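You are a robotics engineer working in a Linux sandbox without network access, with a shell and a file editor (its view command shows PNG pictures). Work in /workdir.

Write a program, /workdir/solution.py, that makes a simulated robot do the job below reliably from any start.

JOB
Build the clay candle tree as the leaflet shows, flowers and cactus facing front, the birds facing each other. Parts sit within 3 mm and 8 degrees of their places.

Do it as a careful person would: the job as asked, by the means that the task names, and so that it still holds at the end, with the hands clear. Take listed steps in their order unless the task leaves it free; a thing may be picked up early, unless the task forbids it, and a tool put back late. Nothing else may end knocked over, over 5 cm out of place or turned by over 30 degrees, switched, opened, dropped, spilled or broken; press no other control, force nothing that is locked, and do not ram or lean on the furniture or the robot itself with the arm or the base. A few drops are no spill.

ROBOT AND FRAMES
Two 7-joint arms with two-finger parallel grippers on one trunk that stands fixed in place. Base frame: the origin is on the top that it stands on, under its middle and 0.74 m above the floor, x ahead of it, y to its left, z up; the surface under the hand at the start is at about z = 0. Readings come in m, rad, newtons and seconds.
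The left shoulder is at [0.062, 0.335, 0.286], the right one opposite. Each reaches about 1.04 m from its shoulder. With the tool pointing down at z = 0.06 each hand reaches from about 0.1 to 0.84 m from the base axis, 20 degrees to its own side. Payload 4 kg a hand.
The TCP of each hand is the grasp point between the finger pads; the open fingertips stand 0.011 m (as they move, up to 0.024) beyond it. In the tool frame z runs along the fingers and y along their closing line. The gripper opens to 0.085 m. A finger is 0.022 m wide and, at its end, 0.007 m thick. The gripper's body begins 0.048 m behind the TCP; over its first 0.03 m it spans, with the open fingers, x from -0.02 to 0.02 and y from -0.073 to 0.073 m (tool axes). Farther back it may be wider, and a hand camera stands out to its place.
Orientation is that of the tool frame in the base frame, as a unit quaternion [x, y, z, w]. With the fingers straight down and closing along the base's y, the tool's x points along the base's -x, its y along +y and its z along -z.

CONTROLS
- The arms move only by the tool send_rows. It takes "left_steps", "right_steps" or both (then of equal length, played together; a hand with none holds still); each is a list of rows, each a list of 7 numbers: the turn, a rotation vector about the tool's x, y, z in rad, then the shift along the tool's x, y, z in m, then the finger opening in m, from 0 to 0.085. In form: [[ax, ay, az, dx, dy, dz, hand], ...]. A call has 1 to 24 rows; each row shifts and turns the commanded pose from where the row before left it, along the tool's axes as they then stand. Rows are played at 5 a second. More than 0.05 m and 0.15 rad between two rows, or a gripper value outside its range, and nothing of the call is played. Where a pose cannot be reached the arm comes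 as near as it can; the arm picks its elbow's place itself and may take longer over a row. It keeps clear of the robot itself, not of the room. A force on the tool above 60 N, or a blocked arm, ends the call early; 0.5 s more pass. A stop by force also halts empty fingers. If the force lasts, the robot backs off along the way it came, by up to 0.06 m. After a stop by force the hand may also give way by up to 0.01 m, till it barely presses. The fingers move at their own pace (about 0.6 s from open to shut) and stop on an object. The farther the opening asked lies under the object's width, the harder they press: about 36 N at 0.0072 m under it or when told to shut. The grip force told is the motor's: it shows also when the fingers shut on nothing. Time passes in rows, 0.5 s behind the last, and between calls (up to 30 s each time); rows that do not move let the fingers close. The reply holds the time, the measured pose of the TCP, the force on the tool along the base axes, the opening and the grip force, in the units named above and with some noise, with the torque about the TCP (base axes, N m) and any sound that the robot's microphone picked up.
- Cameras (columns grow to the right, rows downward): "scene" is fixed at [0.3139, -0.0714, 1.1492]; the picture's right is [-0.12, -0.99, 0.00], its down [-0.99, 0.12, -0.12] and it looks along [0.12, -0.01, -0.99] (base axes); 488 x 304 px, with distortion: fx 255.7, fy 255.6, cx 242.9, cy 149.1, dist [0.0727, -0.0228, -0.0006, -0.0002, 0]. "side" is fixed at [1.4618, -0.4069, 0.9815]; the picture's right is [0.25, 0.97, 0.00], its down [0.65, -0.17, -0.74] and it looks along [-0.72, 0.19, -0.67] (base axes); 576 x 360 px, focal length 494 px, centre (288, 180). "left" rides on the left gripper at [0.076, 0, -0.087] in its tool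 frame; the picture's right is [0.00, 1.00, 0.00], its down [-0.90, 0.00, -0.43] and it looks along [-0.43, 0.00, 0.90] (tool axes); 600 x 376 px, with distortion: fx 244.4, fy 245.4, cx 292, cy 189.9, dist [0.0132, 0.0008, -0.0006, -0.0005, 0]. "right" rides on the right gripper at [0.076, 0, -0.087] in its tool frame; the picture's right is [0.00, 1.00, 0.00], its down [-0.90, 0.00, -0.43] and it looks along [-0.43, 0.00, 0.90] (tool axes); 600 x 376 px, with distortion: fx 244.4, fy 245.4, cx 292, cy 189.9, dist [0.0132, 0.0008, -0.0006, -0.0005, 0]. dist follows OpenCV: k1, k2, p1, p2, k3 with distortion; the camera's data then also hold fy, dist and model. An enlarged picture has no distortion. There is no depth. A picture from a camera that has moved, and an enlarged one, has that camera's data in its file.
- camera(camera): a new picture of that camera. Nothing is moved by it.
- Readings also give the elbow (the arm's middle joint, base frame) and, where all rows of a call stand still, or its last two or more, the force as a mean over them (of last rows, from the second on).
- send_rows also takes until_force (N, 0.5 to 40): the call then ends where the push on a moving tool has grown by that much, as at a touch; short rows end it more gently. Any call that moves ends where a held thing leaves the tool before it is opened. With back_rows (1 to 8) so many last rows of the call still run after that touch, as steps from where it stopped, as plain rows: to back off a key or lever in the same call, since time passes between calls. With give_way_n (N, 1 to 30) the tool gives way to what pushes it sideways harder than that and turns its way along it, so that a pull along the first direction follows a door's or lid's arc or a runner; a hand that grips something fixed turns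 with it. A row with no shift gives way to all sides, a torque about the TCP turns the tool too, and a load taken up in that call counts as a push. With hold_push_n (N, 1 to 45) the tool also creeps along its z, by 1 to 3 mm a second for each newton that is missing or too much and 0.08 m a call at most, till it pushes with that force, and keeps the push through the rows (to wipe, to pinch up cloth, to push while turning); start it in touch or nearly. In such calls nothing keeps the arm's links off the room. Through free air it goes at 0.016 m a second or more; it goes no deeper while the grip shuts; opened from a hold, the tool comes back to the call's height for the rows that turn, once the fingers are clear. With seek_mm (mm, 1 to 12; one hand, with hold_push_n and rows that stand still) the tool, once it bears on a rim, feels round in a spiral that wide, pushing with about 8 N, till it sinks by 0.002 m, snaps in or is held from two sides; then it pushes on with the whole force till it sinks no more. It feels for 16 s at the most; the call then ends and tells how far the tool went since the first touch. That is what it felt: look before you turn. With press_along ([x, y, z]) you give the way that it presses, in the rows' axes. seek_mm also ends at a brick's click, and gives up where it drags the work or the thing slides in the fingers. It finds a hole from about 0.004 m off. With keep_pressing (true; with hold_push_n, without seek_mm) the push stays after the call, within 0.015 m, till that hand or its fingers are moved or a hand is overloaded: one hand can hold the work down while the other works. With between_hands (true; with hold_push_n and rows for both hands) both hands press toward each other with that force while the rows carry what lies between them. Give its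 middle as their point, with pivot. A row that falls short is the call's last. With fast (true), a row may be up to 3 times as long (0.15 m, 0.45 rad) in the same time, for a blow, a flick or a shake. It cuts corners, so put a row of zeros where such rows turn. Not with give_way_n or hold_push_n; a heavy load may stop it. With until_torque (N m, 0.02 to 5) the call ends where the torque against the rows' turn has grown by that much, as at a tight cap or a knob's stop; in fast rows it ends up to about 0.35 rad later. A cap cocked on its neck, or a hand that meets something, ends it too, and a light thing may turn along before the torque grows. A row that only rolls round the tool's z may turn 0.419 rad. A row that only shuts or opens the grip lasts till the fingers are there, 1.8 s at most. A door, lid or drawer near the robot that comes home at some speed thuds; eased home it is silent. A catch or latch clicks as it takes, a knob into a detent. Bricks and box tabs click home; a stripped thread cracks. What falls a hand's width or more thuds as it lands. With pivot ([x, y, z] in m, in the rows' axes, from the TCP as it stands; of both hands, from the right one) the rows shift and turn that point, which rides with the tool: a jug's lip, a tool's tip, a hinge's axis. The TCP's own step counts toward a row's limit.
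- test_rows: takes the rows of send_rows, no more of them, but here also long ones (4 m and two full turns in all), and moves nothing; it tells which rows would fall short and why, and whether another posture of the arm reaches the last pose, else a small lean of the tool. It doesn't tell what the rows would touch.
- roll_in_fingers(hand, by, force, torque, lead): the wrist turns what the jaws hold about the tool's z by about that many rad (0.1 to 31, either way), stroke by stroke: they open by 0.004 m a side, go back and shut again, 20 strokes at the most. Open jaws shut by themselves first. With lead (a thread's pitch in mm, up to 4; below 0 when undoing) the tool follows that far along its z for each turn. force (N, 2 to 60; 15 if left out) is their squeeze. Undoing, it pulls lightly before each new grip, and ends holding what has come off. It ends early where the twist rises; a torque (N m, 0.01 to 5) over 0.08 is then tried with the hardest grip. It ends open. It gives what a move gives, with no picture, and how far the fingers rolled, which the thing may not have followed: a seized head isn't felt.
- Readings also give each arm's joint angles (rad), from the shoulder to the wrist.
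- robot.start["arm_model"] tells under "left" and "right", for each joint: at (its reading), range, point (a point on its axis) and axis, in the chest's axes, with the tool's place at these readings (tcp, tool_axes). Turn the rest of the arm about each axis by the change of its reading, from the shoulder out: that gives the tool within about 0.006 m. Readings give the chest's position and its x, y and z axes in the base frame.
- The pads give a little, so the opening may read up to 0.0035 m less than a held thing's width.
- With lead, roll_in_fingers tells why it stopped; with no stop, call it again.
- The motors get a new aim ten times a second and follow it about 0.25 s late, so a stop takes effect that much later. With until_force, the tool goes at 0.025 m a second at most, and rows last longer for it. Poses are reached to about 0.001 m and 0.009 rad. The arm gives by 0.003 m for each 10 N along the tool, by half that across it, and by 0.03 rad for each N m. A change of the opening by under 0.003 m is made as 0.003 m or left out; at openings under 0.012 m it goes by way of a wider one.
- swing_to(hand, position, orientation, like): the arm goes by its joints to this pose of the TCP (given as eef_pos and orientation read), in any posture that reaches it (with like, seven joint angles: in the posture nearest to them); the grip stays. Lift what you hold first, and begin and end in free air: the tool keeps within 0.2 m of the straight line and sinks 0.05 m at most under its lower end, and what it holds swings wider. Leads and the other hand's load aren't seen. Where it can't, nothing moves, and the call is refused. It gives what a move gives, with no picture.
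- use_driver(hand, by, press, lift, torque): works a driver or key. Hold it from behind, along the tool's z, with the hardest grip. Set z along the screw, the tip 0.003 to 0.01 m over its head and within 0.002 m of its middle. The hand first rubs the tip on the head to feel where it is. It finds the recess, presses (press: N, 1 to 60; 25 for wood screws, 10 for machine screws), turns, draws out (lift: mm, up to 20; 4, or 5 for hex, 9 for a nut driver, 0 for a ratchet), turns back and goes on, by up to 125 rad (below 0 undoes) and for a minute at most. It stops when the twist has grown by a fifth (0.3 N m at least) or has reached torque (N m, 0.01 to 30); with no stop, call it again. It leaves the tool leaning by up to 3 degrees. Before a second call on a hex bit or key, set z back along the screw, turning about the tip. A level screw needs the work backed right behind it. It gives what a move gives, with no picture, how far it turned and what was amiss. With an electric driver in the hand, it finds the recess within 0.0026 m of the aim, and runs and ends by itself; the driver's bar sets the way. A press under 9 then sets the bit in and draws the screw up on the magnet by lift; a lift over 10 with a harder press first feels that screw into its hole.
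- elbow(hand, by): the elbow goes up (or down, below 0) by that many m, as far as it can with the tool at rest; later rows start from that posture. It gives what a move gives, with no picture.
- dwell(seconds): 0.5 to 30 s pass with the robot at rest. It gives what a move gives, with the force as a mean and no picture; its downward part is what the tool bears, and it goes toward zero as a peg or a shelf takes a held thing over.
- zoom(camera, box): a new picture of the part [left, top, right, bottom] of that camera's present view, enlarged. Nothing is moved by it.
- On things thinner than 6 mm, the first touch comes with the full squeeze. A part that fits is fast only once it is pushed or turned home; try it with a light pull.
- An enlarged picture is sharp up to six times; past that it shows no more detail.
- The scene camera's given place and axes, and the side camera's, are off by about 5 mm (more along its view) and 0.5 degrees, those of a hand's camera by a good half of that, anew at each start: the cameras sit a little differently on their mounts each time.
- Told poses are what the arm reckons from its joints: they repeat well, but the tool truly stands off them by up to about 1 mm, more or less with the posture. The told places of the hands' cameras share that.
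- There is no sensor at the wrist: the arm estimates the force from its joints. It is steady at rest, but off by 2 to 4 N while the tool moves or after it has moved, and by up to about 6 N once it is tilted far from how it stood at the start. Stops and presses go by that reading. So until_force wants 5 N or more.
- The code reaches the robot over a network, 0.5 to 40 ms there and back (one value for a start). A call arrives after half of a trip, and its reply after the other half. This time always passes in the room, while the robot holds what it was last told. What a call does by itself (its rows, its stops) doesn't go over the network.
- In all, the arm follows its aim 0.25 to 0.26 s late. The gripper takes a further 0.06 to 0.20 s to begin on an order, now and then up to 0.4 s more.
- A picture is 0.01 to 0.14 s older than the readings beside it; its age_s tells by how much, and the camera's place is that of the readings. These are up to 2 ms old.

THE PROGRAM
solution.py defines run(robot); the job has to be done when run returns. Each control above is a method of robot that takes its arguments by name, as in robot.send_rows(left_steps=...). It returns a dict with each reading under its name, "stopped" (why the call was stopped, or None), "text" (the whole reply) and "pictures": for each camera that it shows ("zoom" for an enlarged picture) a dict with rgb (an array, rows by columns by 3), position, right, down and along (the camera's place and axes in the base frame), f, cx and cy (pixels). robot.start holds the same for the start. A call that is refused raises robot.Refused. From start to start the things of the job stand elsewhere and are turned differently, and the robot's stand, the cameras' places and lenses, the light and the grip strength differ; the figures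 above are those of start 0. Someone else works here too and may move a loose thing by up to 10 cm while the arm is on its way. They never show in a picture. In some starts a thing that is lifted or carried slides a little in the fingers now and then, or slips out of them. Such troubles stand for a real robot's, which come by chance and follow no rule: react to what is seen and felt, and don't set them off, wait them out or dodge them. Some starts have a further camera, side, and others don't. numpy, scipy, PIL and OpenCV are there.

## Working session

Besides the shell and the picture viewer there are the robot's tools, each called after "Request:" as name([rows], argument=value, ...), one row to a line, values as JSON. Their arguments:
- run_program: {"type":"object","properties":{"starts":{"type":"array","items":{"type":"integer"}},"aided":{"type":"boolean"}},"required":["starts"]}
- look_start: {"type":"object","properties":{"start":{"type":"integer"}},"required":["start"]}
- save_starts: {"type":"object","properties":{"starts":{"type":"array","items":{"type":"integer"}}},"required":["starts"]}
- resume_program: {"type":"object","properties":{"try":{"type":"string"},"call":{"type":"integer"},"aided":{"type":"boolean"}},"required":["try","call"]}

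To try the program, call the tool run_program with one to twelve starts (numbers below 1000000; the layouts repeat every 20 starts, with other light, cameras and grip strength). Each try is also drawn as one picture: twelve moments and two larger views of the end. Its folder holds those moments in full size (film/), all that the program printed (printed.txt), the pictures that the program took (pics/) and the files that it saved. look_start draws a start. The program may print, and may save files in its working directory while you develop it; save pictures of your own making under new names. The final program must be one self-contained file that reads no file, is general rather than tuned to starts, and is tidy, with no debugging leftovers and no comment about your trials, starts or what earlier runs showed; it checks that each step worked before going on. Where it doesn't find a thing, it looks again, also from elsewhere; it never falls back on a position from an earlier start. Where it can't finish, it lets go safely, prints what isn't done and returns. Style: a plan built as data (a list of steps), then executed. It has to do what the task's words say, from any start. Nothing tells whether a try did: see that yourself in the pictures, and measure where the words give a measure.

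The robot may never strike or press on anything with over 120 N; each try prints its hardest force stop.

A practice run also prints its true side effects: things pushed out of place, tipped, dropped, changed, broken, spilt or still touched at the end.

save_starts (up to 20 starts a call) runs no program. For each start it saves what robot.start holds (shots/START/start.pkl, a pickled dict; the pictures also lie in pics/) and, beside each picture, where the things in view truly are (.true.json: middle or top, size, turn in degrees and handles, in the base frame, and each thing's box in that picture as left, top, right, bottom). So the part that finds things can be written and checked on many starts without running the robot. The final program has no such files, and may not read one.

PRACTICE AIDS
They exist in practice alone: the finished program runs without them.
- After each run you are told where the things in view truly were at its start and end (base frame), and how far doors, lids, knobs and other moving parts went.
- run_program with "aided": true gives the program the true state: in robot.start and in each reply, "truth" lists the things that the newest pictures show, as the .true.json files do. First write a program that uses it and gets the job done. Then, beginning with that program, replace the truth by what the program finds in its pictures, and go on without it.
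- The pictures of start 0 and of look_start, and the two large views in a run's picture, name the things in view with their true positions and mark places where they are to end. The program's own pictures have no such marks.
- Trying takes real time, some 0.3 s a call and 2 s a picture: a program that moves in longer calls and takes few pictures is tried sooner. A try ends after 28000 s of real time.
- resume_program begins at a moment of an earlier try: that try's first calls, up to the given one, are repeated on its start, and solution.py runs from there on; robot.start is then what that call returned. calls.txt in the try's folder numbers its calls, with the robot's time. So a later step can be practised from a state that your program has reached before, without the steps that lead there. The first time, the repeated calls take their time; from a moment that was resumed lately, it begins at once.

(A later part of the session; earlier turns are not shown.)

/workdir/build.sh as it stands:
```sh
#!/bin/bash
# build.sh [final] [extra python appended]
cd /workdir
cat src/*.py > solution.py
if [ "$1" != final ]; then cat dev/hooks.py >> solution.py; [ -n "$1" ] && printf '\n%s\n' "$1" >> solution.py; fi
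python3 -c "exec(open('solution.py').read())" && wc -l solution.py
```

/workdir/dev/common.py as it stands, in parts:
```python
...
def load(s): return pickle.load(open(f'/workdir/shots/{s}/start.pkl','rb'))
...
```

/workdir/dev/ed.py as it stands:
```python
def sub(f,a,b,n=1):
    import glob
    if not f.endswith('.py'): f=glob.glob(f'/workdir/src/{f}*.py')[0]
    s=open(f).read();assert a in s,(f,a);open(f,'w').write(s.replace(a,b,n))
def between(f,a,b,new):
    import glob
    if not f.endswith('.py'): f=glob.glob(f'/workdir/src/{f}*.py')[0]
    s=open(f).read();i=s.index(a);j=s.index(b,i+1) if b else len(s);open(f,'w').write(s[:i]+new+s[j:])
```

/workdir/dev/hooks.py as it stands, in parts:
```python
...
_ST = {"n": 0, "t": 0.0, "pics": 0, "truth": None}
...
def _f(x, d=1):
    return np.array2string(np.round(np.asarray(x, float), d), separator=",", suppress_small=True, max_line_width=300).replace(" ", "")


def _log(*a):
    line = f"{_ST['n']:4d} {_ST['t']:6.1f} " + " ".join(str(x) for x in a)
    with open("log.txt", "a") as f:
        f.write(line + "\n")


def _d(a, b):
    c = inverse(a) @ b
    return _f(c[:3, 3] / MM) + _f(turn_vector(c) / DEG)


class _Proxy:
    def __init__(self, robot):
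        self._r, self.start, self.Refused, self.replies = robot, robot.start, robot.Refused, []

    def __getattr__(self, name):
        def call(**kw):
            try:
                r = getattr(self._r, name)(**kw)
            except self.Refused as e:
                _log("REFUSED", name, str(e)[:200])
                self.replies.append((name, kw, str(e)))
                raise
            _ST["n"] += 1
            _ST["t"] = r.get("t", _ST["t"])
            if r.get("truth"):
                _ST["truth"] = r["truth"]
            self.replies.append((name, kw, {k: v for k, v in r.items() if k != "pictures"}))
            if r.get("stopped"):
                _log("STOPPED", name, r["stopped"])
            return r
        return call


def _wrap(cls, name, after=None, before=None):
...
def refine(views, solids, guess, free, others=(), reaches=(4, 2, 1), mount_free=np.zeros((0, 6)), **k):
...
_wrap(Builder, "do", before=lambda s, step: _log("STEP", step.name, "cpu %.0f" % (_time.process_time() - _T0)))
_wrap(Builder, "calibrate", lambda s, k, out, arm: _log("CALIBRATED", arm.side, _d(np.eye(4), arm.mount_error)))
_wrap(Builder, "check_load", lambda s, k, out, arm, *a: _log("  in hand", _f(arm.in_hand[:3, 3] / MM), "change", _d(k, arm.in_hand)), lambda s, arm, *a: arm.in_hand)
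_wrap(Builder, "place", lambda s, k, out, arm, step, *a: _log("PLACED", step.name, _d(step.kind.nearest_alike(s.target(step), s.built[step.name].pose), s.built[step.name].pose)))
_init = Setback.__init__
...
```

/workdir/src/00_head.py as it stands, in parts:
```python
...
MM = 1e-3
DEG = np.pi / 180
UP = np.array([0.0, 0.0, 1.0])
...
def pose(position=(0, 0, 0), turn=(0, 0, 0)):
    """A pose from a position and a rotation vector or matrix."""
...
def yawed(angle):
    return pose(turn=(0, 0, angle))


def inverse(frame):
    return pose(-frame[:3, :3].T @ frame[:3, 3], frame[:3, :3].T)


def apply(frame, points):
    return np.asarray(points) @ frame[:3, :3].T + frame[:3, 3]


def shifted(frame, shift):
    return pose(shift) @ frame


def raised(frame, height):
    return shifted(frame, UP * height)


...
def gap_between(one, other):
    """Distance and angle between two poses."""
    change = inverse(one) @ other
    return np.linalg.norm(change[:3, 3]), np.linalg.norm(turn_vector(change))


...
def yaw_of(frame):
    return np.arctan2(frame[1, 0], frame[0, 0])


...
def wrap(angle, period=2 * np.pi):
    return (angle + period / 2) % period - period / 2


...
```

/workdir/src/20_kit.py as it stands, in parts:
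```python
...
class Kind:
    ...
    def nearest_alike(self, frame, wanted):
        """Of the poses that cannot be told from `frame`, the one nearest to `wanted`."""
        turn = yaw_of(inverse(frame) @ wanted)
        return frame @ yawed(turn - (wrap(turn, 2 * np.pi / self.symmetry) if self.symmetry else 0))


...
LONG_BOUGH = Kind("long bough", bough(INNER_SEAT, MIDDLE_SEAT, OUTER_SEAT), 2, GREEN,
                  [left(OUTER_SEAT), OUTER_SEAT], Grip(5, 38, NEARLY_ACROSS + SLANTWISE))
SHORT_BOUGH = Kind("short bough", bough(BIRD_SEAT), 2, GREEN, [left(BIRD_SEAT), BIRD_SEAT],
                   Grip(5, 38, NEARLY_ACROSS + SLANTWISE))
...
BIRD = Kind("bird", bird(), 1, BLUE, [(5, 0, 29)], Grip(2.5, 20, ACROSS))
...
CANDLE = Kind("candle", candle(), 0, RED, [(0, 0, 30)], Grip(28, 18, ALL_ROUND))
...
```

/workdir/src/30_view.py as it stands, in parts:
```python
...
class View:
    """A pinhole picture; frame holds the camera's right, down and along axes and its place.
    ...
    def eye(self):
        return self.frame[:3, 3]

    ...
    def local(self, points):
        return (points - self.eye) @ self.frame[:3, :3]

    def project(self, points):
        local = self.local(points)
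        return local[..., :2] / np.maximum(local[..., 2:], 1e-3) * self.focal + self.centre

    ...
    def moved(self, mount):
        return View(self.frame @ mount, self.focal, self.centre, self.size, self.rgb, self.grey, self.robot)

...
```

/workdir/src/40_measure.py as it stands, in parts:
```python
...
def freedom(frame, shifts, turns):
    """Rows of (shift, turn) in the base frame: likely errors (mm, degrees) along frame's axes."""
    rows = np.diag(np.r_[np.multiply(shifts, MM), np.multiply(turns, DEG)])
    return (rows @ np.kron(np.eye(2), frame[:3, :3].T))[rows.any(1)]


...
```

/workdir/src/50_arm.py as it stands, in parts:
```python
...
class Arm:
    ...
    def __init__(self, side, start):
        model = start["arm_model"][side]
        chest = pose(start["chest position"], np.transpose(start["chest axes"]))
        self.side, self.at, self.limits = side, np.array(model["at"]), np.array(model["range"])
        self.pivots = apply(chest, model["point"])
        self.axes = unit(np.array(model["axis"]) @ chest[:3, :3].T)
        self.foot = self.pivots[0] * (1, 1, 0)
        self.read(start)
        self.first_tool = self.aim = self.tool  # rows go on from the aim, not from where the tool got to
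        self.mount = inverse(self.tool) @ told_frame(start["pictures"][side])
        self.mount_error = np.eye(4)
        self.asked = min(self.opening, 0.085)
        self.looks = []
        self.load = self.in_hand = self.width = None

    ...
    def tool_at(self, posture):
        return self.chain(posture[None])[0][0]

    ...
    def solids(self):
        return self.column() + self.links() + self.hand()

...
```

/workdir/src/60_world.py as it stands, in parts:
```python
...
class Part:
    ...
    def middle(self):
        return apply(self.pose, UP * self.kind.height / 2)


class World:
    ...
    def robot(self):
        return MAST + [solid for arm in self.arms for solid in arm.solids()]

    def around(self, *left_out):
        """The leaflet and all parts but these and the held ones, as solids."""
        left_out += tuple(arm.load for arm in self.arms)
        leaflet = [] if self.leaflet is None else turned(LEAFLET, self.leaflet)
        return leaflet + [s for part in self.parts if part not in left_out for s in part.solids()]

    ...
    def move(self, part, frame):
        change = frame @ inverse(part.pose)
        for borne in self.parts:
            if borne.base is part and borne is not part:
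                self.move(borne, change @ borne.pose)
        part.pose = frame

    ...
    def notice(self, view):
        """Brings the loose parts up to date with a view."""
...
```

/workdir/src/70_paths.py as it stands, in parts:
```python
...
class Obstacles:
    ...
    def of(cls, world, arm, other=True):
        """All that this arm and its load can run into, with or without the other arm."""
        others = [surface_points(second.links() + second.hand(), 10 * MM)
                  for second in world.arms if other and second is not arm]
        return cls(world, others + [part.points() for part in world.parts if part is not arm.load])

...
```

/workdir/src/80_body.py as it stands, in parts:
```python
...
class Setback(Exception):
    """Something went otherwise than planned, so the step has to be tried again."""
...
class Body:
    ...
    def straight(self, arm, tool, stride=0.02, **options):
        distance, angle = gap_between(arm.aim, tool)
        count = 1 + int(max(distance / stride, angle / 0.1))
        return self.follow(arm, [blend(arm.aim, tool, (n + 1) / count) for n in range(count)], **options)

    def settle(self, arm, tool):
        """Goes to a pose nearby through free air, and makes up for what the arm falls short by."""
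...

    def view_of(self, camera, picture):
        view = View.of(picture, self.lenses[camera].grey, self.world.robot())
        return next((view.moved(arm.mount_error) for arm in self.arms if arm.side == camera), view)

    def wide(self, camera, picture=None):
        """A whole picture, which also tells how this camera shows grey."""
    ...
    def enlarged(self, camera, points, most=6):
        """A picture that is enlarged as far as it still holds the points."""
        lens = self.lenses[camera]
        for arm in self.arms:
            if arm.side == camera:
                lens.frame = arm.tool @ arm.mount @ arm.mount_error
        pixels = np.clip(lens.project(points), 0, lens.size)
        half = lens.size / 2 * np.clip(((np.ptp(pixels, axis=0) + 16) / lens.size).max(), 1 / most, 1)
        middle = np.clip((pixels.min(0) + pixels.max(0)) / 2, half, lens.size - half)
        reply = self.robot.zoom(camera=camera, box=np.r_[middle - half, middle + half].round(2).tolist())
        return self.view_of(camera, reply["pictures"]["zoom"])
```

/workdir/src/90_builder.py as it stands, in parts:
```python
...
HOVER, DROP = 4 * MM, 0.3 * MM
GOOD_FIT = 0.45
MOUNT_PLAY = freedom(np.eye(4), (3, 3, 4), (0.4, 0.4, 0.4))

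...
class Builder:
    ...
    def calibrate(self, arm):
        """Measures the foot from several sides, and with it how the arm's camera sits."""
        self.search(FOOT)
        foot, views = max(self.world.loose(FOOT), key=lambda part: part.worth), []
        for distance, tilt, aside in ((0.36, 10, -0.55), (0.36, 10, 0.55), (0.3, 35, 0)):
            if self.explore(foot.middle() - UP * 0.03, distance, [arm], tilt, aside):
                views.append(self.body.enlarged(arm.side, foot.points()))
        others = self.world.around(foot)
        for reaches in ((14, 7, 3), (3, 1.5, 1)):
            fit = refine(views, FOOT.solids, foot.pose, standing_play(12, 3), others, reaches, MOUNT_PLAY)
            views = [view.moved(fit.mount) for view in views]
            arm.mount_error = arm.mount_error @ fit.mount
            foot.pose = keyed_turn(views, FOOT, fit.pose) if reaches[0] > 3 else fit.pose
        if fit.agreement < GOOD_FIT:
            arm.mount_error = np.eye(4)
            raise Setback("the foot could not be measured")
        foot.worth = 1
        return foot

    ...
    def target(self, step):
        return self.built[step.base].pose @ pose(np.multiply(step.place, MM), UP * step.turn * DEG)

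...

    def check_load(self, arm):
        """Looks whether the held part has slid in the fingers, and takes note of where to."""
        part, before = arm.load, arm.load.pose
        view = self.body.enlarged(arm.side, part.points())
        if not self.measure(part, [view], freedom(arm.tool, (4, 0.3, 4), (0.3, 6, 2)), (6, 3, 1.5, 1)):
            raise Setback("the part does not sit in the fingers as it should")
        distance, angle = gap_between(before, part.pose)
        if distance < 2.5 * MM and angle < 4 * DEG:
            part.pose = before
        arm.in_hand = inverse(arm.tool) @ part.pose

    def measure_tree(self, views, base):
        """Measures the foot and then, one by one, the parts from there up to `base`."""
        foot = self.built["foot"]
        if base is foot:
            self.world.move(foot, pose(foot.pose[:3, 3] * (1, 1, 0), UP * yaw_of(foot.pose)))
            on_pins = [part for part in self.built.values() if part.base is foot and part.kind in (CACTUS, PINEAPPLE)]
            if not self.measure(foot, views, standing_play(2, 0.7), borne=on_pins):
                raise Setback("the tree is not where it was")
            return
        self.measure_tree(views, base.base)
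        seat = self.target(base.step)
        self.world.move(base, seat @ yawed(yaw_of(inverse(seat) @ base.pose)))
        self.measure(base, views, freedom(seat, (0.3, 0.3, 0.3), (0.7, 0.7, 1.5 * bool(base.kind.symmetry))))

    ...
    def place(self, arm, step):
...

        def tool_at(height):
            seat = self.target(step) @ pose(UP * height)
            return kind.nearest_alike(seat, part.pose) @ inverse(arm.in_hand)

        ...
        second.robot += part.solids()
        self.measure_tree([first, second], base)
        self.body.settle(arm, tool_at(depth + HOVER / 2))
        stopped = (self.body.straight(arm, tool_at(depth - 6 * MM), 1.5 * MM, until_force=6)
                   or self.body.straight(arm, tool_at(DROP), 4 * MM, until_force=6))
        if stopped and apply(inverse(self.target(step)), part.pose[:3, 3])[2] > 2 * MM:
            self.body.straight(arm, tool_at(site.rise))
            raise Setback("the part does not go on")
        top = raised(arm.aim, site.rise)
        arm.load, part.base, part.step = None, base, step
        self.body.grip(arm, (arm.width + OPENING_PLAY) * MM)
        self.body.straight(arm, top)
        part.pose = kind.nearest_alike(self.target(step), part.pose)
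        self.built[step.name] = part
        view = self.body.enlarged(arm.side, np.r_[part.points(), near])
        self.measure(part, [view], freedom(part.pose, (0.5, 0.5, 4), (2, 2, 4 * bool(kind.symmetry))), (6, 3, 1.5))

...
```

```bash
cd /workdir/dev; python3 - <<'E'
from ed import *
sub('80','''        view = View.of(picture, self.lenses[camera].grey, self.world.robot())
        return next((view.moved(arm.mount_error) for arm in self.arms if arm.side == camera), view)
''','''        view = View.of(picture, self.lenses[camera].grey, self.world.robot())
        view.frame = self.camera_frame(camera)
        return view
''')
sub('80','''    def view_of(self, camera, picture):''','''    def camera_frame(self, camera):
        return next((arm.tool @ arm.mount for arm in self.arms if arm.side == camera), self.lenses[camera].frame)

    def view_of(self, camera, picture):''')
sub('80','''        for arm in self.arms:
            if arm.side == camera:
                lens.frame = arm.tool @ arm.mount @ arm.mount_error
''','''        lens.frame = self.camera_frame(camera)
''')
sub('50','''        self.mount_error = np.eye(4)
''','')
sub('90','''        others = self.world.around(foot)
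        for reaches''','''        others, mount = self.world.around(foot), arm.mount
        for reaches''')
sub('90','''            arm.mount_error = arm.mount_error @ fit.mount
''','''            mount = mount @ fit.mount
''')
sub('90','''            arm.mount_error = np.eye(4)
            raise Setback("the foot could not be measured")
        foot.worth = 1
''','''            raise Setback("the foot could not be measured")
        arm.mount, foot.worth = mount, 1
''')
between('90','    def check_load','    def measure_tree','''    def check_load(self, arm):
        """Measures the held part. It is taken to have slid only if the picture plainly says so."""
        part = arm.load
        view = self.body.enlarged(arm.side, part.points())
        spin = freedom(part.pose, (0, 0, 0), (0, 0, 4 * bool(part.kind.symmetry)))
        held, slid = (refine([view], part.kind.solids, part.pose, np.r_[freedom(arm.tool, *play), spin],
                             self.world.around(), (6, 3, 1.5, 1)) for play in (HELD_PLAY, SLID_PLAY))
        points = part.kind.points
        change = np.linalg.norm(view.project(apply(held.pose, points)) - view.project(apply(slid.pose, points)), axis=1)
        fit = slid if change.mean() / view.focal * view.local(part.middle())[2] > 0.5 * MM else held
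        if fit.agreement < GOOD_FIT:
            raise Setback("the part does not sit in the fingers as it should")
        part.pose, arm.in_hand = fit.pose, inverse(arm.tool) @ fit.pose

''')
sub('90','MOUNT_PLAY =','''HELD_PLAY, SLID_PLAY = ((0, 0.5, 0), (0.5, 0, 0)), ((4, 0.5, 4), (0.5, 6, 0))
PROBES = [(0, 0), (2, 0), (-2, 0), (1, 1.8), (-1, -1.8), (-1, 1.8), (1, -1.8)]
MOUNT_PLAY =''')
between('90','        def tool_at(height):','        top = raised(arm.aim, site.rise)','''        def tool_at(height, aside=np.zeros(3)):
            seat = self.target(step) @ pose(UP * height)
            return shifted(kind.nearest_alike(seat, part.pose) @ inverse(arm.in_hand), aside)

        foot, base = self.built["foot"], self.built[step.base]
        self.check_load(arm)
        first = self.body.enlarged(arm.side, np.r_[base.points(), foot.points()])
        first.robot += part.solids()
        self.measure_tree([first], base)
        self.world.notice(first)
        self.body.settle(arm, tool_at(depth + HOVER))
        self.check_load(arm)
        near = base.points()[np.linalg.norm(base.points() - part.pose[:3, 3], axis=1) < 0.04]
        second = self.body.enlarged(arm.side, np.r_[part.points(), near])
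        second.robot += part.solids()
        self.measure_tree([first, second], base)
        across = arm.tool[:3, 1]
        for probe in PROBES:
            aside = np.multiply(probe, MM) @ [np.cross(across, UP), across]
            self.body.settle(arm, tool_at(depth + HOVER / 2, aside))
            stopped = self.body.straight(arm, tool_at(max(depth - 0.022, DROP), aside), 1.5 * MM, until_force=6)
            if not stopped and depth > 0.022:
                stopped = self.body.straight(arm, tool_at(DROP, aside), 4 * MM, until_force=6)
            if not stopped or apply(inverse(self.target(step)), part.pose[:3, 3])[2] < (4 if kind is CANDLE else 2) * MM:
                break
            self.body.straight(arm, tool_at(depth + HOVER, aside))
            self.check_load(arm)
        else:
            self.body.straight(arm, tool_at(site.rise))
            raise Setback("the part does not go on")
        if base.kind in (LONG_BOUGH, SHORT_BOUGH):
            turn = self.target(base.step) @ inverse(base.pose)
            turn = base.kind.nearest_alike(self.target(base.step), base.pose)
            change = base.pose @ yawed(yaw_of(inverse(base.pose) @ turn)) @ inverse(base.pose)
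            if gap_between(arm.aim, change @ arm.aim)[0] > 0.7 * MM:
                self.body.straight(arm, change @ arm.aim, until_force=6)
                self.world.move(base, change @ base.pose)
''')
sub('90','''            turn = self.target(base.step) @ inverse(base.pose)
''','')
sub('hooks.py','''_log("CALIBRATED", arm.side, _d(np.eye(4), arm.mount_error)))''','''_log("CALIBRATED", arm.side, _d(k, arm.mount), _f(arm.mount[:3, 3] / MM)), lambda s, arm: arm.mount)''')
sub('hooks.py','''                _ST["truth"] = r["truth"]
''','''                _events(_ST["truth"] or [], r["truth"])
                _ST["truth"] = r["truth"]
''')
sub('hooks.py','class _Proxy:','''def _events(old, new):
    if len(old) != len(new) or [t["name"] for t in old] != [t["name"] for t in new]:
        return
    loads = [a.load.middle() for a in _ST.get("arms", []) if a.load]
    for a, b in zip(old, new):
        d = np.linalg.norm(np.subtract(a["centre"], b["centre"]))
        if (d > 0.004 or abs(a["tilt"] - b["tilt"]) > 5) and not any(np.linalg.norm(m - a["centre"]) < 0.012 for m in loads):
            _log("EVENT", a["name"], _f(np.multiply(a["centre"], 1000), 0), "->", _f(np.multiply(b["centre"], 1000), 0), "yaw", a["yaw"], b["yaw"], "tilt", b["tilt"])


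def _true(part):
    pts = part.kind.points
    mid = apply(part.pose, (pts.min(0) + pts.max(0)) / 2 * (part.kind is BIRD, 0, 0) + UP * _HEIGHT.get(part.kind, part.kind.height) / 2)
    t = min(_ST["truth"] or [{"centre": (9, 9, 9)}], key=lambda t: np.linalg.norm(t["centre"] - mid))
    if np.linalg.norm(t["centre"] - mid) > 0.015:
        return "-"
    sym = part.kind.symmetry
    return _f((t["centre"] - mid) / MM) + (" yaw %.1f" % wrap(t["yaw"] - yaw_of(part.pose) / DEG, 360 / sym) if sym else "") + f" tilt {t['tilt']}"


_HEIGHT = {}


class _Proxy:''')
sub('hooks.py','''"change", _d(k, arm.in_hand))''','''"change", _d(k, arm.in_hand), "true", _true(arm.load), "foot", _true(s.built["foot"]))''')
sub('hooks.py','''s.built[step.name].pose)))''','''s.built[step.name].pose), "true", _true(s.built[step.name]), "base", _true(s.built[step.base])))
_wrap(Body, "__init__", lambda s, *a: _ST.update(arms=s.arms))''')
E
cd ..; ./build.sh
```

```text
1856 solution.py
```

Request:
run_program(starts=[0,1,2,3,4,5,6,7,8,10,11,13], aided=true)

```text
start 0: the program ran to its end; ended at 694 s after 482 calls; force stops 0; side effects: tree candle0 is still touched; picture: runs/012_start0/film.png
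truly, at the start (base frame, m): clay tree foot middle [0.457, -0.233, 0.103], turned -11.0 degrees; long bough middle [0.514, -0.045, 0.028], turned 138.0 degrees; tall bead middle [0.282, -0.127, 0.021], turned -33.0 degrees; short bough middle [0.725, -0.265, 0.025], turned -6.0 degrees; short bead middle [0.201, 0.195, 0.011], turned 56.0 degrees; clay cactus middle [0.273, 0.12, 0.029], turned -148.0 degrees; clay pineapple middle [0.337, 0.039, 0.027], turned 133.0 degrees; clay pineapple middle [0.164, 0.296, 0.027], turned 115.0 degrees; yellow clay flower middle [0.637, -0.336, 0.025], turned 141.0 degrees; yellow clay flower middle [0.245, -0.061, 0.025], turned -73.0 degrees; pink clay flower middle [0.553, -0.349, 0.025], turned 130.0 degrees; pink clay flower middle [0.385, -0.019, 0.025], turned 121.0 degrees; clay bird middle [0.688, -0.374, 0.023], turned 147.0 degrees; clay bird middle [0.181, 0.049, 0.023], turned 90.0 degrees; candle cup middle [0.596, -0.436, 0.018], turned -108.0 degrees; candle cup middle [0.336, -0.068, 0.018], turned 116.0 degrees
truly, at the end (base frame, m): clay tree foot middle [0.457, -0.233, 0.103], turned -10.0 degrees; long bough middle [0.457, -0.233, 0.104], turned 169.0 degrees; tall bead middle [0.457, -0.233, 0.123], turned -14.0 degrees; short bough middle [0.457, -0.232, 0.168], turned -11.0 degrees; short bead middle [0.457, -0.233, 0.181], turned -12.0 degrees; clay cactus middle [0.445, -0.292, 0.052], turned 170.0 degrees; clay pineapple middle [0.406, -0.267, 0.05], turned 138.0 degrees; clay pineapple middle [0.491, -0.283, 0.05], turned 59.0 degrees; yellow clay flower middle [0.512, -0.243, 0.122], turned 170.0 degrees; yellow clay flower middle [0.401, -0.223, 0.122], turned -11.0 degrees; pink clay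 flower middle [0.557, -0.252, 0.128], turned 169.0 degrees; pink clay flower middle [0.357, -0.214, 0.128], turned 170.0 degrees; clay bird middle [0.383, -0.218, 0.203], turned -12.0 degrees; clay bird middle [0.531, -0.247, 0.202], turned 169.0 degrees; candle cup middle [0.307, -0.205, 0.138], turned -89.0 degrees; candle cup middle [0.457, -0.233, 0.21], turned 76.0 degrees

start 1: the program ran to its end; ended at 418 s after 275 calls; force stops 0; side effects: none; picture: runs/012_start1/film.png
truly, at the start (base frame, m): clay tree foot middle [0.355, -0.216, 0.103], turned 118.0 degrees; long bough middle [0.476, -0.009, 0.028], turned 139.0 degrees; tall bead middle [0.468, -0.426, 0.021], turned 76.0 degrees; short bough middle [0.662, -0.224, 0.025], turned 126.0 degrees; short bead middle [0.146, -0.166, 0.011], turned 161.0 degrees; clay cactus middle [0.314, 0.124, 0.029], turned 81.0 degrees; clay pineapple middle [0.292, 0.028, 0.027], turned -127.0 degrees; clay pineapple middle [0.212, 0.229, 0.027], turned 153.0 degrees; yellow clay flower middle [0.578, -0.295, 0.025], turned 141.0 degrees; yellow clay flower middle [0.16, -0.008, 0.025], turned -73.0 degrees; pink clay flower middle [0.508, -0.301, 0.025], turned 165.0 degrees; pink clay flower middle [0.24, -0.058, 0.025], turned 163.0 degrees; clay bird middle [0.631, -0.334, 0.023], turned 142.0 degrees; clay bird middle [0.135, 0.061, 0.023], turned 107.0 degrees; candle cup middle [0.43, -0.077, 0.018], turned 42.0 degrees; candle cup middle [0.311, -0.029, 0.018], turned 54.0 degrees
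truly, at the end (base frame, m): clay tree foot middle [0.355, -0.216, 0.103], turned 118.0 degrees; long bough middle [0.355, -0.216, 0.104], turned 119.0 degrees; tall bead middle [0.355, -0.216, 0.123], turned 29.0 degrees; short bough middle [0.665, -0.166, 0.025], turned 130.0 degrees; short bead middle [0.146, -0.166, 0.011], turned 161.0 degrees; clay cactus middle [0.409, -0.187, 0.052], turned -63.0 degrees; clay pineapple middle [0.413, -0.233, 0.05], turned -174.0 degrees; clay pineapple middle [0.373, -0.158, 0.05], turned 152.0 degrees; yellow clay flower middle [0.382, -0.265, 0.122], turned 119.0 degrees; yellow clay flower middle [0.328, -0.168, 0.122], turned -62.0 degrees; pink clay flower middle [0.404, -0.306, 0.128], turned 119.0 degrees; pink clay flower middle [0.306, -0.127, 0.128], turned 119.0 degrees; clay bird middle [0.631, -0.334, 0.023], turned 142.0 degrees; clay bird middle [0.135, 0.061, 0.023], turned 107.0 degrees; candle cup middle [0.43, -0.077, 0.018], turned 42.0 degrees; candle cup middle [0.311, -0.029, 0.018], turned 54.0 degrees

start 2: the program ran to its end; ended at 54 s after 36 calls; force stops 0; side effects: none; picture: runs/012_start2/film.png
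truly, at the start (base frame, m): clay tree foot middle [0.299, -0.157, 0.103], turned -83.0 degrees; long bough middle [0.459, -0.088, 0.028], turned 138.0 degrees; tall bead middle [0.498, -0.242, 0.021], turned -145.0 degrees; short bough middle [0.749, -0.297, 0.025], turned 177.0 degrees; short bead middle [0.151, 0.277, 0.011], turned -14.0 degrees; clay cactus middle [0.328, 0.07, 0.029], turned 107.0 degrees; clay pineapple middle [0.115, 0.046, 0.027], turned -18.0 degrees; clay pineapple middle [0.023, 0.1, 0.027], turned -146.0 degrees; yellow clay flower middle [0.587, -0.238, 0.025], turned 135.0 degrees; yellow clay flower middle [0.08, -0.035, 0.025], turned 166.0 degrees; pink clay flower middle [0.416, -0.268, 0.025], turned 166.0 degrees; pink clay flower middle [0.287, 0.045, 0.025], turned 142.0 degrees; clay bird middle [0.591, -0.324, 0.023], turned 118.0 degrees; clay bird middle [0.196, 0.142, 0.023], turned 129.0 degrees; candle cup middle [0.386, -0.356, 0.018], turned -63.0 degrees; candle cup middle [0.113, -0.235, 0.018], turned -180.0 degrees
truly, at the end (base frame, m): clay tree foot middle [0.299, -0.157, 0.103], turned -83.0 degrees; long bough middle [0.459, -0.088, 0.028], turned 138.0 degrees; tall bead middle [0.498, -0.242, 0.021], turned -145.0 degrees; short bough middle [0.749, -0.297, 0.025], turned 177.0 degrees; short bead middle [0.151, 0.277, 0.011], turned -14.0 degrees; clay cactus middle [0.328, 0.07, 0.029], turned 107.0 degrees; clay pineapple middle [0.115, 0.046, 0.027], turned -18.0 degrees; clay pineapple middle [0.023, 0.1, 0.027], turned -146.0 degrees; yellow clay flower middle [0.587, -0.238, 0.025], turned 135.0 degrees; yellow clay flower middle [0.08, -0.035, 0.025], turned 166.0 degrees; pink clay flower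 middle [0.416, -0.268, 0.025], turned 166.0 degrees; pink clay flower middle [0.287, 0.045, 0.025], turned 142.0 degrees; clay bird middle [0.591, -0.324, 0.023], turned 118.0 degrees; clay bird middle [0.196, 0.142, 0.023], turned 129.0 degrees; candle cup middle [0.386, -0.356, 0.018], turned -63.0 degrees; candle cup middle [0.113, -0.235, 0.018], turned -180.0 degrees

start 3: the program ran to its end; ended at 794 s after 535 calls; force stops 0; side effects: none; picture: runs/012_start3/film.png
truly, at the start (base frame, m): clay tree foot middle [0.299, -0.182, 0.103], turned 133.0 degrees; long bough middle [0.46, -0.034, 0.028], turned 143.0 degrees; tall bead middle [0.425, -0.249, 0.021], turned -118.0 degrees; short bough middle [0.691, -0.216, 0.025], turned 146.0 degrees; short bead middle [0.225, 0.241, 0.011], turned 114.0 degrees; clay cactus middle [0.226, 0.156, 0.029], turned 121.0 degrees; clay pineapple middle [0.407, -0.114, 0.027], turned -56.0 degrees; yellow clay flower middle [0.627, -0.256, 0.025], turned -110.0 degrees; yellow clay flower middle [0.093, -0.026, 0.025], turned 138.0 degrees; pink clay flower middle [0.432, -0.383, 0.025], turned 164.0 degrees; pink clay flower middle [0.13, 0.028, 0.025], turned 135.0 degrees; clay bird middle [0.651, -0.349, 0.023], turned 143.0 degrees; clay bird middle [0.159, 0.092, 0.023], turned 136.0 degrees; candle cup middle [0.723, -0.438, 0.018], turned -25.0 degrees; candle cup middle [0.163, -0.056, 0.018], turned 50.0 degrees; candle cup middle [0.532, -0.389, 0.018], turned -125.0 degrees
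truly, at the end (base frame, m): clay tree foot middle [0.299, -0.182, 0.103], turned 133.0 degrees; long bough middle [0.299, -0.182, 0.104], turned 133.0 degrees; tall bead middle [0.298, -0.182, 0.123], turned -137.0 degrees; short bough middle [0.298, -0.182, 0.169], turned 133.0 degrees; short bead middle [0.299, -0.182, 0.181], turned 43.0 degrees; clay cactus middle [0.343, -0.141, 0.052], turned -46.0 degrees; clay pineapple middle [0.301, -0.121, 0.05], turned -165.0 degrees; clay pineapple middle [0.359, -0.184, 0.05], turned -88.0 degrees; yellow clay flower middle [0.337, -0.222, 0.122], turned -47.0 degrees; yellow clay flower middle [0.26, -0.141, 0.122], turned -46.0 degrees; pink clay flower middle [0.368, -0.256, 0.128], turned 134.0 degrees; pink clay flower middle [0.229, -0.107, 0.128], turned 134.0 degrees; clay bird middle [0.349, -0.237, 0.203], turned 133.0 degrees; clay bird middle [0.248, -0.127, 0.203], turned -47.0 degrees; candle cup middle [0.403, -0.292, 0.138], turned -11.0 degrees; candle cup middle [0.299, -0.182, 0.21], turned 62.0 degrees

start 4: the program ran to its end; ended at 668 s after 481 calls; force stops 0; side effects: none; picture: runs/012_start4/film.png
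truly, at the start (base frame, m): clay tree foot middle [0.336, -0.274, 0.103], turned 137.0 degrees; long bough middle [0.48, -0.108, 0.028], turned 131.0 degrees; tall bead middle [0.442, -0.197, 0.021], turned 163.0 degrees; short bough middle [0.694, -0.326, 0.025], turned 110.0 degrees; short bead middle [0.211, 0.116, 0.011], turned 112.0 degrees; clay cactus middle [0.287, 0.079, 0.029], turned -101.0 degrees; clay pineapple middle [0.347, 0.096, 0.027], turned -108.0 degrees; clay pineapple middle [0.014, 0.17, 0.027], turned -79.0 degrees; yellow clay flower middle [0.518, -0.299, 0.025], turned 143.0 degrees; yellow clay flower middle [0.152, -0.198, 0.025], turned 137.0 degrees; pink clay flower middle [0.521, -0.387, 0.025], turned 79.0 degrees; pink clay flower middle [0.181, -0.081, 0.025], turned 141.0 degrees; clay bird middle [0.649, -0.424, 0.023], turned 115.0 degrees; clay bird middle [0.172, 0.034, 0.023], turned 120.0 degrees; candle cup middle [0.619, -0.672, 0.018], turned -70.0 degrees; candle cup middle [0.317, -0.09, 0.018], turned 142.0 degrees
truly, at the end (base frame, m): clay tree foot middle [0.335, -0.274, 0.103], turned 137.0 degrees; long bough middle [0.335, -0.274, 0.104], turned 138.0 degrees; tall bead middle [0.336, -0.274, 0.123], turned 137.0 degrees; short bough middle [0.336, -0.274, 0.169], turned 137.0 degrees; short bead middle [0.336, -0.274, 0.181], turned 47.0 degrees; clay cactus middle [0.376, -0.229, 0.052], turned 137.0 degrees; clay pineapple middle [0.397, -0.271, 0.05], turned -151.0 degrees; clay pineapple middle [0.333, -0.213, 0.05], turned -76.0 degrees; yellow clay flower middle [0.377, -0.311, 0.122], turned 138.0 degrees; yellow clay flower middle [0.294, -0.236, 0.122], turned 138.0 degrees; pink clay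 flower middle [0.411, -0.342, 0.128], turned 138.0 degrees; pink clay flower middle [0.26, -0.205, 0.128], turned 138.0 degrees; clay bird middle [0.391, -0.324, 0.203], turned 138.0 degrees; clay bird middle [0.281, -0.223, 0.203], turned -43.0 degrees; candle cup middle [0.448, -0.376, 0.138], turned -21.0 degrees; candle cup middle [0.335, -0.274, 0.21], turned 113.0 degrees

start 5: the program ran to its end; ended at 144 s after 90 calls; force stops 0; side effects: none; picture: runs/012_start5/film.png
truly, at the start (base frame, m): clay tree foot middle [0.185, -0.13, 0.103], turned 173.0 degrees; long bough middle [0.407, 0.073, 0.028], turned -31.0 degrees; tall bead middle [0.409, -0.279, 0.021], turned -69.0 degrees; short bough middle [0.674, -0.231, 0.025], turned -44.0 degrees; short bead middle [0.097, -0.002, 0.011], turned 124.0 degrees; clay cactus middle [0.226, 0.212, 0.029], turned 135.0 degrees; clay pineapple middle [-0.016, 0.25, 0.027], turned 113.0 degrees; clay pineapple middle [0.223, 0.301, 0.027], turned -110.0 degrees; yellow clay flower middle [0.499, -0.187, 0.025], turned 135.0 degrees; yellow clay flower middle [0.11, 0.088, 0.025], turned 135.0 degrees; pink clay flower middle [0.442, -0.244, 0.025], turned 135.0 degrees; pink clay flower middle [0.166, 0.145, 0.025], turned 135.0 degrees; clay bird middle [0.55, -0.26, 0.023], turned 1.0 degrees; clay bird middle [0.114, 0.197, 0.023], turned 135.0 degrees; candle cup middle [0.678, -0.347, 0.018], turned -80.0 degrees; candle cup middle [0.267, 0.253, 0.018], turned -94.0 degrees
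truly, at the end (base frame, m): clay tree foot middle [0.185, -0.13, 0.103], turned 173.0 degrees; long bough middle [0.407, 0.073, 0.028], turned -31.0 degrees; tall bead middle [0.409, -0.279, 0.021], turned -69.0 degrees; short bough middle [0.674, -0.231, 0.025], turned -44.0 degrees; short bead middle [0.097, -0.002, 0.011], turned 124.0 degrees; clay cactus middle [0.192, -0.07, 0.052], turned 174.0 degrees; clay pineapple middle [-0.016, 0.25, 0.027], turned 113.0 degrees; clay pineapple middle [0.233, -0.093, 0.05], turned -124.0 degrees; yellow clay flower middle [0.499, -0.187, 0.025], turned 135.0 degrees; yellow clay flower middle [0.11, 0.088, 0.025], turned 135.0 degrees; pink clay flower middle [0.442, -0.244, 0.025], turned 135.0 degrees; pink clay flower middle [0.166, 0.145, 0.025], turned 135.0 degrees; clay bird middle [0.55, -0.26, 0.023], turned 1.0 degrees; clay bird middle [0.114, 0.197, 0.023], turned 135.0 degrees; candle cup middle [0.678, -0.347, 0.018], turned -80.0 degrees; candle cup middle [0.267, 0.253, 0.018], turned -94.0 degrees

start 6: the program ran to its end; ended at 560 s after 383 calls; force stops 0; side effects: tree tall is still touched; picture: runs/012_start6/film.png
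truly, at the start (base frame, m): clay tree foot middle [0.3, -0.102, 0.103], turned 39.0 degrees; long bough middle [0.49, 0.018, 0.028], turned 131.0 degrees; tall bead middle [0.393, -0.267, 0.021], turned -64.0 degrees; short bough middle [0.727, -0.302, 0.025], turned 131.0 degrees; short bead middle [0.054, 0.216, 0.011], turned 179.0 degrees; clay cactus middle [0.131, 0.114, 0.029], turned 168.0 degrees; clay pineapple middle [0.222, 0.272, 0.027], turned 18.0 degrees; clay pineapple middle [0.121, 0.269, 0.027], turned 152.0 degrees; yellow clay flower middle [0.622, -0.24, 0.025], turned 139.0 degrees; yellow clay flower middle [0.095, -0.07, 0.025], turned 47.0 degrees; pink clay flower middle [0.583, -0.195, 0.025], turned 123.0 degrees; pink clay flower middle [0.19, -0.005, 0.025], turned 118.0 degrees; clay bird middle [0.551, -0.4, 0.023], turned 157.0 degrees; clay bird middle [0.088, 0.053, 0.023], turned 170.0 degrees; candle cup middle [0.457, -0.193, 0.018], turned -29.0 degrees; candle cup middle [0.236, 0.186, 0.018], turned 160.0 degrees
truly, at the end (base frame, m): clay tree foot middle [0.3, -0.102, 0.103], turned 39.0 degrees; long bough middle [0.301, -0.102, 0.104], turned 40.0 degrees; tall bead middle [0.301, -0.098, 0.254], turned -57.0 degrees; short bough middle [0.727, -0.302, 0.025], turned 131.0 degrees; short bead middle [0.054, 0.216, 0.011], turned 179.0 degrees; clay cactus middle [0.339, -0.149, 0.052], turned -140.0 degrees; clay pineapple middle [0.294, -0.162, 0.05], turned -47.0 degrees; clay pineapple middle [0.361, -0.108, 0.05], turned -122.0 degrees; yellow clay flower middle [0.257, -0.138, 0.122], turned -140.0 degrees; yellow clay flower middle [0.344, -0.066, 0.122], turned 40.0 degrees; pink clay flower middle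 [0.222, -0.167, 0.128], turned -140.0 degrees; pink clay flower middle [0.379, -0.037, 0.128], turned 39.0 degrees; clay bird middle [0.551, -0.4, 0.023], turned 157.0 degrees; clay bird middle [0.088, 0.053, 0.023], turned 170.0 degrees; candle cup middle [0.457, -0.193, 0.018], turned -29.0 degrees; candle cup middle [0.236, 0.186, 0.018], turned 160.0 degrees

start 7: the program ran to its end; ended at 686 s after 473 calls; force stops 0; side effects: tree candle0 is still touched; picture: runs/012_start7/film.png
truly, at the start (base frame, m): clay tree foot middle [0.343, -0.217, 0.103], turned -41.0 degrees; long bough middle [0.475, -0.062, 0.028], turned 143.0 degrees; tall bead middle [0.199, -0.129, 0.021], turned -144.0 degrees; short bough middle [0.664, -0.251, 0.025], turned 132.0 degrees; short bead middle [0.134, -0.029, 0.011], turned 50.0 degrees; clay cactus middle [0.26, 0.116, 0.029], turned 110.0 degrees; clay pineapple middle [0.057, 0.067, 0.027], turned 60.0 degrees; clay pineapple middle [0.311, 0.072, 0.027], turned 117.0 degrees; yellow clay flower middle [0.538, -0.229, 0.025], turned 160.0 degrees; yellow clay flower middle [0.215, 0.017, 0.025], turned 117.0 degrees; pink clay flower middle [0.555, -0.323, 0.025], turned 102.0 degrees; pink clay flower middle [0.203, -0.042, 0.025], turned 123.0 degrees; clay bird middle [0.545, -0.414, 0.023], turned 155.0 degrees; clay bird middle [0.18, 0.127, 0.023], turned 69.0 degrees; candle cup middle [0.455, -0.351, 0.018], turned -70.0 degrees; candle cup middle [0.275, -0.087, 0.018], turned 67.0 degrees
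truly, at the end (base frame, m): clay tree foot middle [0.342, -0.217, 0.103], turned -41.0 degrees; long bough middle [0.343, -0.218, 0.105], turned 138.0 degrees; tall bead middle [0.343, -0.217, 0.125], turned -131.0 degrees; short bough middle [0.343, -0.218, 0.17], turned 139.0 degrees; short bead middle [0.343, -0.217, 0.183], turned 49.0 degrees; clay cactus middle [0.302, -0.263, 0.052], turned -41.0 degrees; clay pineapple middle [0.346, -0.278, 0.05], turned -27.0 degrees; clay pineapple middle [0.282, -0.222, 0.05], turned 150.0 degrees; yellow clay flower middle [0.385, -0.256, 0.119], turned 138.0 degrees; yellow clay flower middle [0.302, -0.182, 0.126], turned 137.0 degrees; pink clay flower middle [0.419, -0.287, 0.122], turned 138.0 degrees; pink clay flower middle [0.269, -0.151, 0.135], turned 137.0 degrees; clay bird middle [0.401, -0.268, 0.202], turned 140.0 degrees; clay bird middle [0.287, -0.169, 0.206], turned -41.0 degrees; candle cup middle [0.456, -0.32, 0.13], turned -59.0 degrees; candle cup middle [0.343, -0.218, 0.212], turned 11.0 degrees

start 8: the program ran to its end; ended at 281 s after 178 calls; force stops 0; side effects: none; picture: runs/012_start8/film.png
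truly, at the start (base frame, m): clay tree foot middle [0.34, -0.11, 0.103], turned 52.0 degrees; long bough middle [0.529, -0.045, 0.028], turned 135.0 degrees; tall bead middle [0.561, -0.437, 0.021], turned -83.0 degrees; short bough middle [0.705, -0.246, 0.025], turned -27.0 degrees; short bead middle [0.192, -0.063, 0.011], turned -43.0 degrees; clay cactus middle [0.359, 0.109, 0.029], turned 136.0 degrees; clay pineapple middle [0.308, 0.141, 0.027], turned -164.0 degrees; clay pineapple middle [0.09, -0.035, 0.027], turned 36.0 degrees; yellow clay flower middle [0.559, -0.154, 0.025], turned 42.0 degrees; yellow clay flower middle [0.204, 0.03, 0.025], turned 169.0 degrees; pink clay flower middle [0.521, -0.219, 0.025], turned 138.0 degrees; pink clay flower middle [0.238, -0.029, 0.025], turned 160.0 degrees; clay bird middle [0.552, -0.293, 0.023], turned 143.0 degrees; clay bird middle [0.151, 0.084, 0.023], turned 140.0 degrees; candle cup middle [0.417, -0.278, 0.018], turned 98.0 degrees; candle cup middle [-0.042, 0.103, 0.018], turned 136.0 degrees
truly, at the end (base frame, m): clay tree foot middle [0.34, -0.11, 0.103], turned 52.0 degrees; long bough middle [0.529, -0.045, 0.028], turned 135.0 degrees; tall bead middle [0.561, -0.437, 0.021], turned -83.0 degrees; short bough middle [0.705, -0.246, 0.025], turned -27.0 degrees; short bead middle [0.192, -0.063, 0.011], turned -43.0 degrees; clay cactus middle [0.388, -0.147, 0.052], turned 53.0 degrees; clay pineapple middle [0.4, -0.102, 0.05], turned 173.0 degrees; clay pineapple middle [0.348, -0.17, 0.05], turned -47.0 degrees; yellow clay flower middle [0.559, -0.154, 0.025], turned 42.0 degrees; yellow clay flower middle [0.204, 0.03, 0.025], turned 169.0 degrees; pink clay flower middle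 [0.521, -0.219, 0.025], turned 138.0 degrees; pink clay flower middle [0.238, -0.029, 0.025], turned 160.0 degrees; clay bird middle [0.552, -0.293, 0.023], turned 143.0 degrees; clay bird middle [0.151, 0.084, 0.023], turned 140.0 degrees; candle cup middle [0.417, -0.278, 0.018], turned 98.0 degrees; candle cup middle [-0.042, 0.103, 0.018], turned 136.0 degrees

start 10: the program ran to its end; ended at 240 s after 161 calls; force stops 0; side effects: none; picture: runs/012_start10/film.png
truly, at the start (base frame, m): clay tree foot middle [0.342, 0.133, 0.103], turned 139.0 degrees; long bough middle [0.507, 0.026, 0.028], turned 41.0 degrees; tall bead middle [-0.01, -0.106, 0.021], turned -152.0 degrees; short bough middle [0.248, -0.213, 0.025], turned 28.0 degrees; short bead middle [0.238, 0.013, 0.011], turned 161.0 degrees; clay cactus middle [0.463, 0.197, 0.029], turned 51.0 degrees; clay pineapple middle [0.444, 0.282, 0.027], turned -49.0 degrees; clay pineapple middle [0.585, 0.563, 0.027], turned -135.0 degrees; yellow clay flower middle [0.312, -0.094, 0.025], turned 74.0 degrees; yellow clay flower middle [0.596, 0.295, 0.025], turned 137.0 degrees; pink clay flower middle [0.296, -0.032, 0.025], turned 60.0 degrees; pink clay flower middle [0.523, 0.183, 0.025], turned 62.0 degrees; clay bird middle [0.173, -0.154, 0.023], turned 65.0 degrees; clay bird middle [0.671, 0.252, 0.023], turned 70.0 degrees; candle cup middle [0.108, -0.24, 0.018], turned -131.0 degrees; candle cup middle [0.733, 0.326, 0.018], turned -5.0 degrees
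truly, at the end (base frame, m): clay tree foot middle [0.342, 0.133, 0.103], turned 139.0 degrees; long bough middle [0.507, 0.026, 0.028], turned 41.0 degrees; tall bead middle [-0.01, -0.106, 0.021], turned -152.0 degrees; short bough middle [0.248, -0.213, 0.025], turned 28.0 degrees; short bead middle [0.238, 0.013, 0.011], turned 161.0 degrees; clay cactus middle [0.381, 0.18, 0.052], turned -41.0 degrees; clay pineapple middle [0.402, 0.138, 0.05], turned -73.0 degrees; clay pineapple middle [0.337, 0.194, 0.05], turned 170.0 degrees; yellow clay flower middle [0.312, -0.094, 0.025], turned 74.0 degrees; yellow clay flower middle [0.596, 0.295, 0.025], turned 137.0 degrees; pink clay flower middle [0.296, -0.032, 0.025], turned 60.0 degrees; pink clay flower middle [0.523, 0.183, 0.025], turned 62.0 degrees; clay bird middle [0.173, -0.154, 0.023], turned 65.0 degrees; clay bird middle [0.671, 0.252, 0.023], turned 70.0 degrees; candle cup middle [0.108, -0.24, 0.018], turned -131.0 degrees; candle cup middle [0.733, 0.326, 0.018], turned -5.0 degrees

start 11: the program ran to its end; ended at 509 s after 372 calls; force stops 0; side effects: tree tall is still touched; picture: runs/012_start11/film.png
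truly, at the start (base frame, m): clay tree foot middle [0.234, -0.147, 0.103], turned -180.0 degrees; long bough middle [0.416, -0.233, 0.028], turned 80.0 degrees; tall bead middle [0.22, -0.283, 0.021], turned 173.0 degrees; short bough middle [0.431, -0.512, 0.025], turned 93.0 degrees; short bead middle [0.06, -0.111, 0.011], turned -174.0 degrees; clay cactus middle [0.394, 0.001, 0.029], turned 109.0 degrees; clay pineapple middle [0.346, 0.216, 0.027], turned 62.0 degrees; clay pineapple middle [0.375, 0.268, 0.027], turned 120.0 degrees; yellow clay flower middle [0.329, -0.407, 0.025], turned 21.0 degrees; yellow clay flower middle [0.201, -0.025, 0.025], turned 142.0 degrees; pink clay flower middle [0.29, -0.513, 0.025], turned 99.0 degrees; pink clay flower middle [0.284, 0.021, 0.025], turned -14.0 degrees; clay bird middle [0.325, -0.592, 0.023], turned 82.0 degrees; clay bird middle [0.222, 0.041, 0.023], turned 96.0 degrees; candle cup middle [0.193, -0.414, 0.018], turned 162.0 degrees; candle cup middle [0.374, 0.067, 0.018], turned 29.0 degrees
truly, at the end (base frame, m): clay tree foot middle [0.234, -0.147, 0.103], turned -180.0 degrees; long bough middle [0.234, -0.146, 0.104], turned 0.0 degrees; tall bead middle [0.238, -0.147, 0.253], turned 164.0 degrees; short bough middle [0.431, -0.512, 0.025], turned 93.0 degrees; short bead middle [0.06, -0.111, 0.011], turned -174.0 degrees; clay cactus middle [0.233, -0.086, 0.052], turned 180.0 degrees; clay pineapple middle [0.276, -0.104, 0.05], turned 47.0 degrees; clay pineapple middle [0.19, -0.104, 0.05], turned -37.0 degrees; yellow clay flower middle [0.178, -0.146, 0.122], turned 1.0 degrees; yellow clay flower middle [0.29, -0.147, 0.122], turned 1.0 degrees; pink clay flower middle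 [0.131, -0.146, 0.128], turned -180.0 degrees; pink clay flower middle [0.335, -0.147, 0.128], turned 0.0 degrees; clay bird middle [0.325, -0.592, 0.023], turned 82.0 degrees; clay bird middle [0.222, 0.041, 0.023], turned 96.0 degrees; candle cup middle [0.193, -0.414, 0.018], turned 162.0 degrees; candle cup middle [0.374, 0.067, 0.018], turned 29.0 degrees

start 13: the program ran to its end; ended at 685 s after 447 calls; force stops 0; side effects: tree candle1 is still touched; picture: runs/012_start13/film.png
truly, at the start (base frame, m): clay tree foot middle [0.285, -0.171, 0.103], turned -45.0 degrees; long bough middle [0.515, -0.029, 0.028], turned 136.0 degrees; tall bead middle [0.37, -0.052, 0.021], turned 59.0 degrees; short bough middle [0.789, -0.432, 0.025], turned 2.0 degrees; short bead middle [0.524, -0.157, 0.011], turned 87.0 degrees; clay cactus middle [0.243, 0.158, 0.029], turned -106.0 degrees; clay pineapple middle [0.108, -0.031, 0.027], turned 27.0 degrees; clay pineapple middle [0.283, 0.015, 0.027], turned -43.0 degrees; yellow clay flower middle [0.616, -0.226, 0.025], turned 125.0 degrees; yellow clay flower middle [0.205, 0.039, 0.025], turned 157.0 degrees; pink clay flower middle [0.567, -0.242, 0.025], turned 122.0 degrees; pink clay flower middle [0.192, -0.038, 0.025], turned 114.0 degrees; clay bird middle [0.47, -0.344, 0.023], turned 152.0 degrees; clay bird middle [0.159, 0.096, 0.023], turned 134.0 degrees; candle cup middle [0.567, -0.471, 0.018], turned -60.0 degrees; candle cup middle [0.43, -0.238, 0.018], turned -37.0 degrees
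truly, at the end (base frame, m): clay tree foot middle [0.285, -0.171, 0.103], turned -45.0 degrees; long bough middle [0.285, -0.171, 0.104], turned 135.0 degrees; tall bead middle [0.285, -0.171, 0.123], turned 44.0 degrees; short bough middle [0.285, -0.171, 0.168], turned 135.0 degrees; short bead middle [0.285, -0.171, 0.181], turned 134.0 degrees; clay cactus middle [0.242, -0.214, 0.052], turned 134.0 degrees; clay pineapple middle [0.224, -0.171, 0.05], turned -25.0 degrees; clay pineapple middle [0.285, -0.232, 0.05], turned -57.0 degrees; yellow clay flower middle [0.326, -0.21, 0.122], turned 136.0 degrees; yellow clay flower middle [0.245, -0.131, 0.122], turned 136.0 degrees; pink clay flower middle [0.358, -0.243, 0.128], turned 135.0 degrees; pink clay flower middle [0.213, -0.099, 0.128], turned 135.0 degrees; clay bird middle [0.338, -0.223, 0.203], turned 135.0 degrees; clay bird middle [0.232, -0.117, 0.202], turned -45.0 degrees; candle cup middle [0.393, -0.278, 0.138], turned -45.0 degrees; candle cup middle [0.285, -0.17, 0.21], turned -23.0 degrees
```

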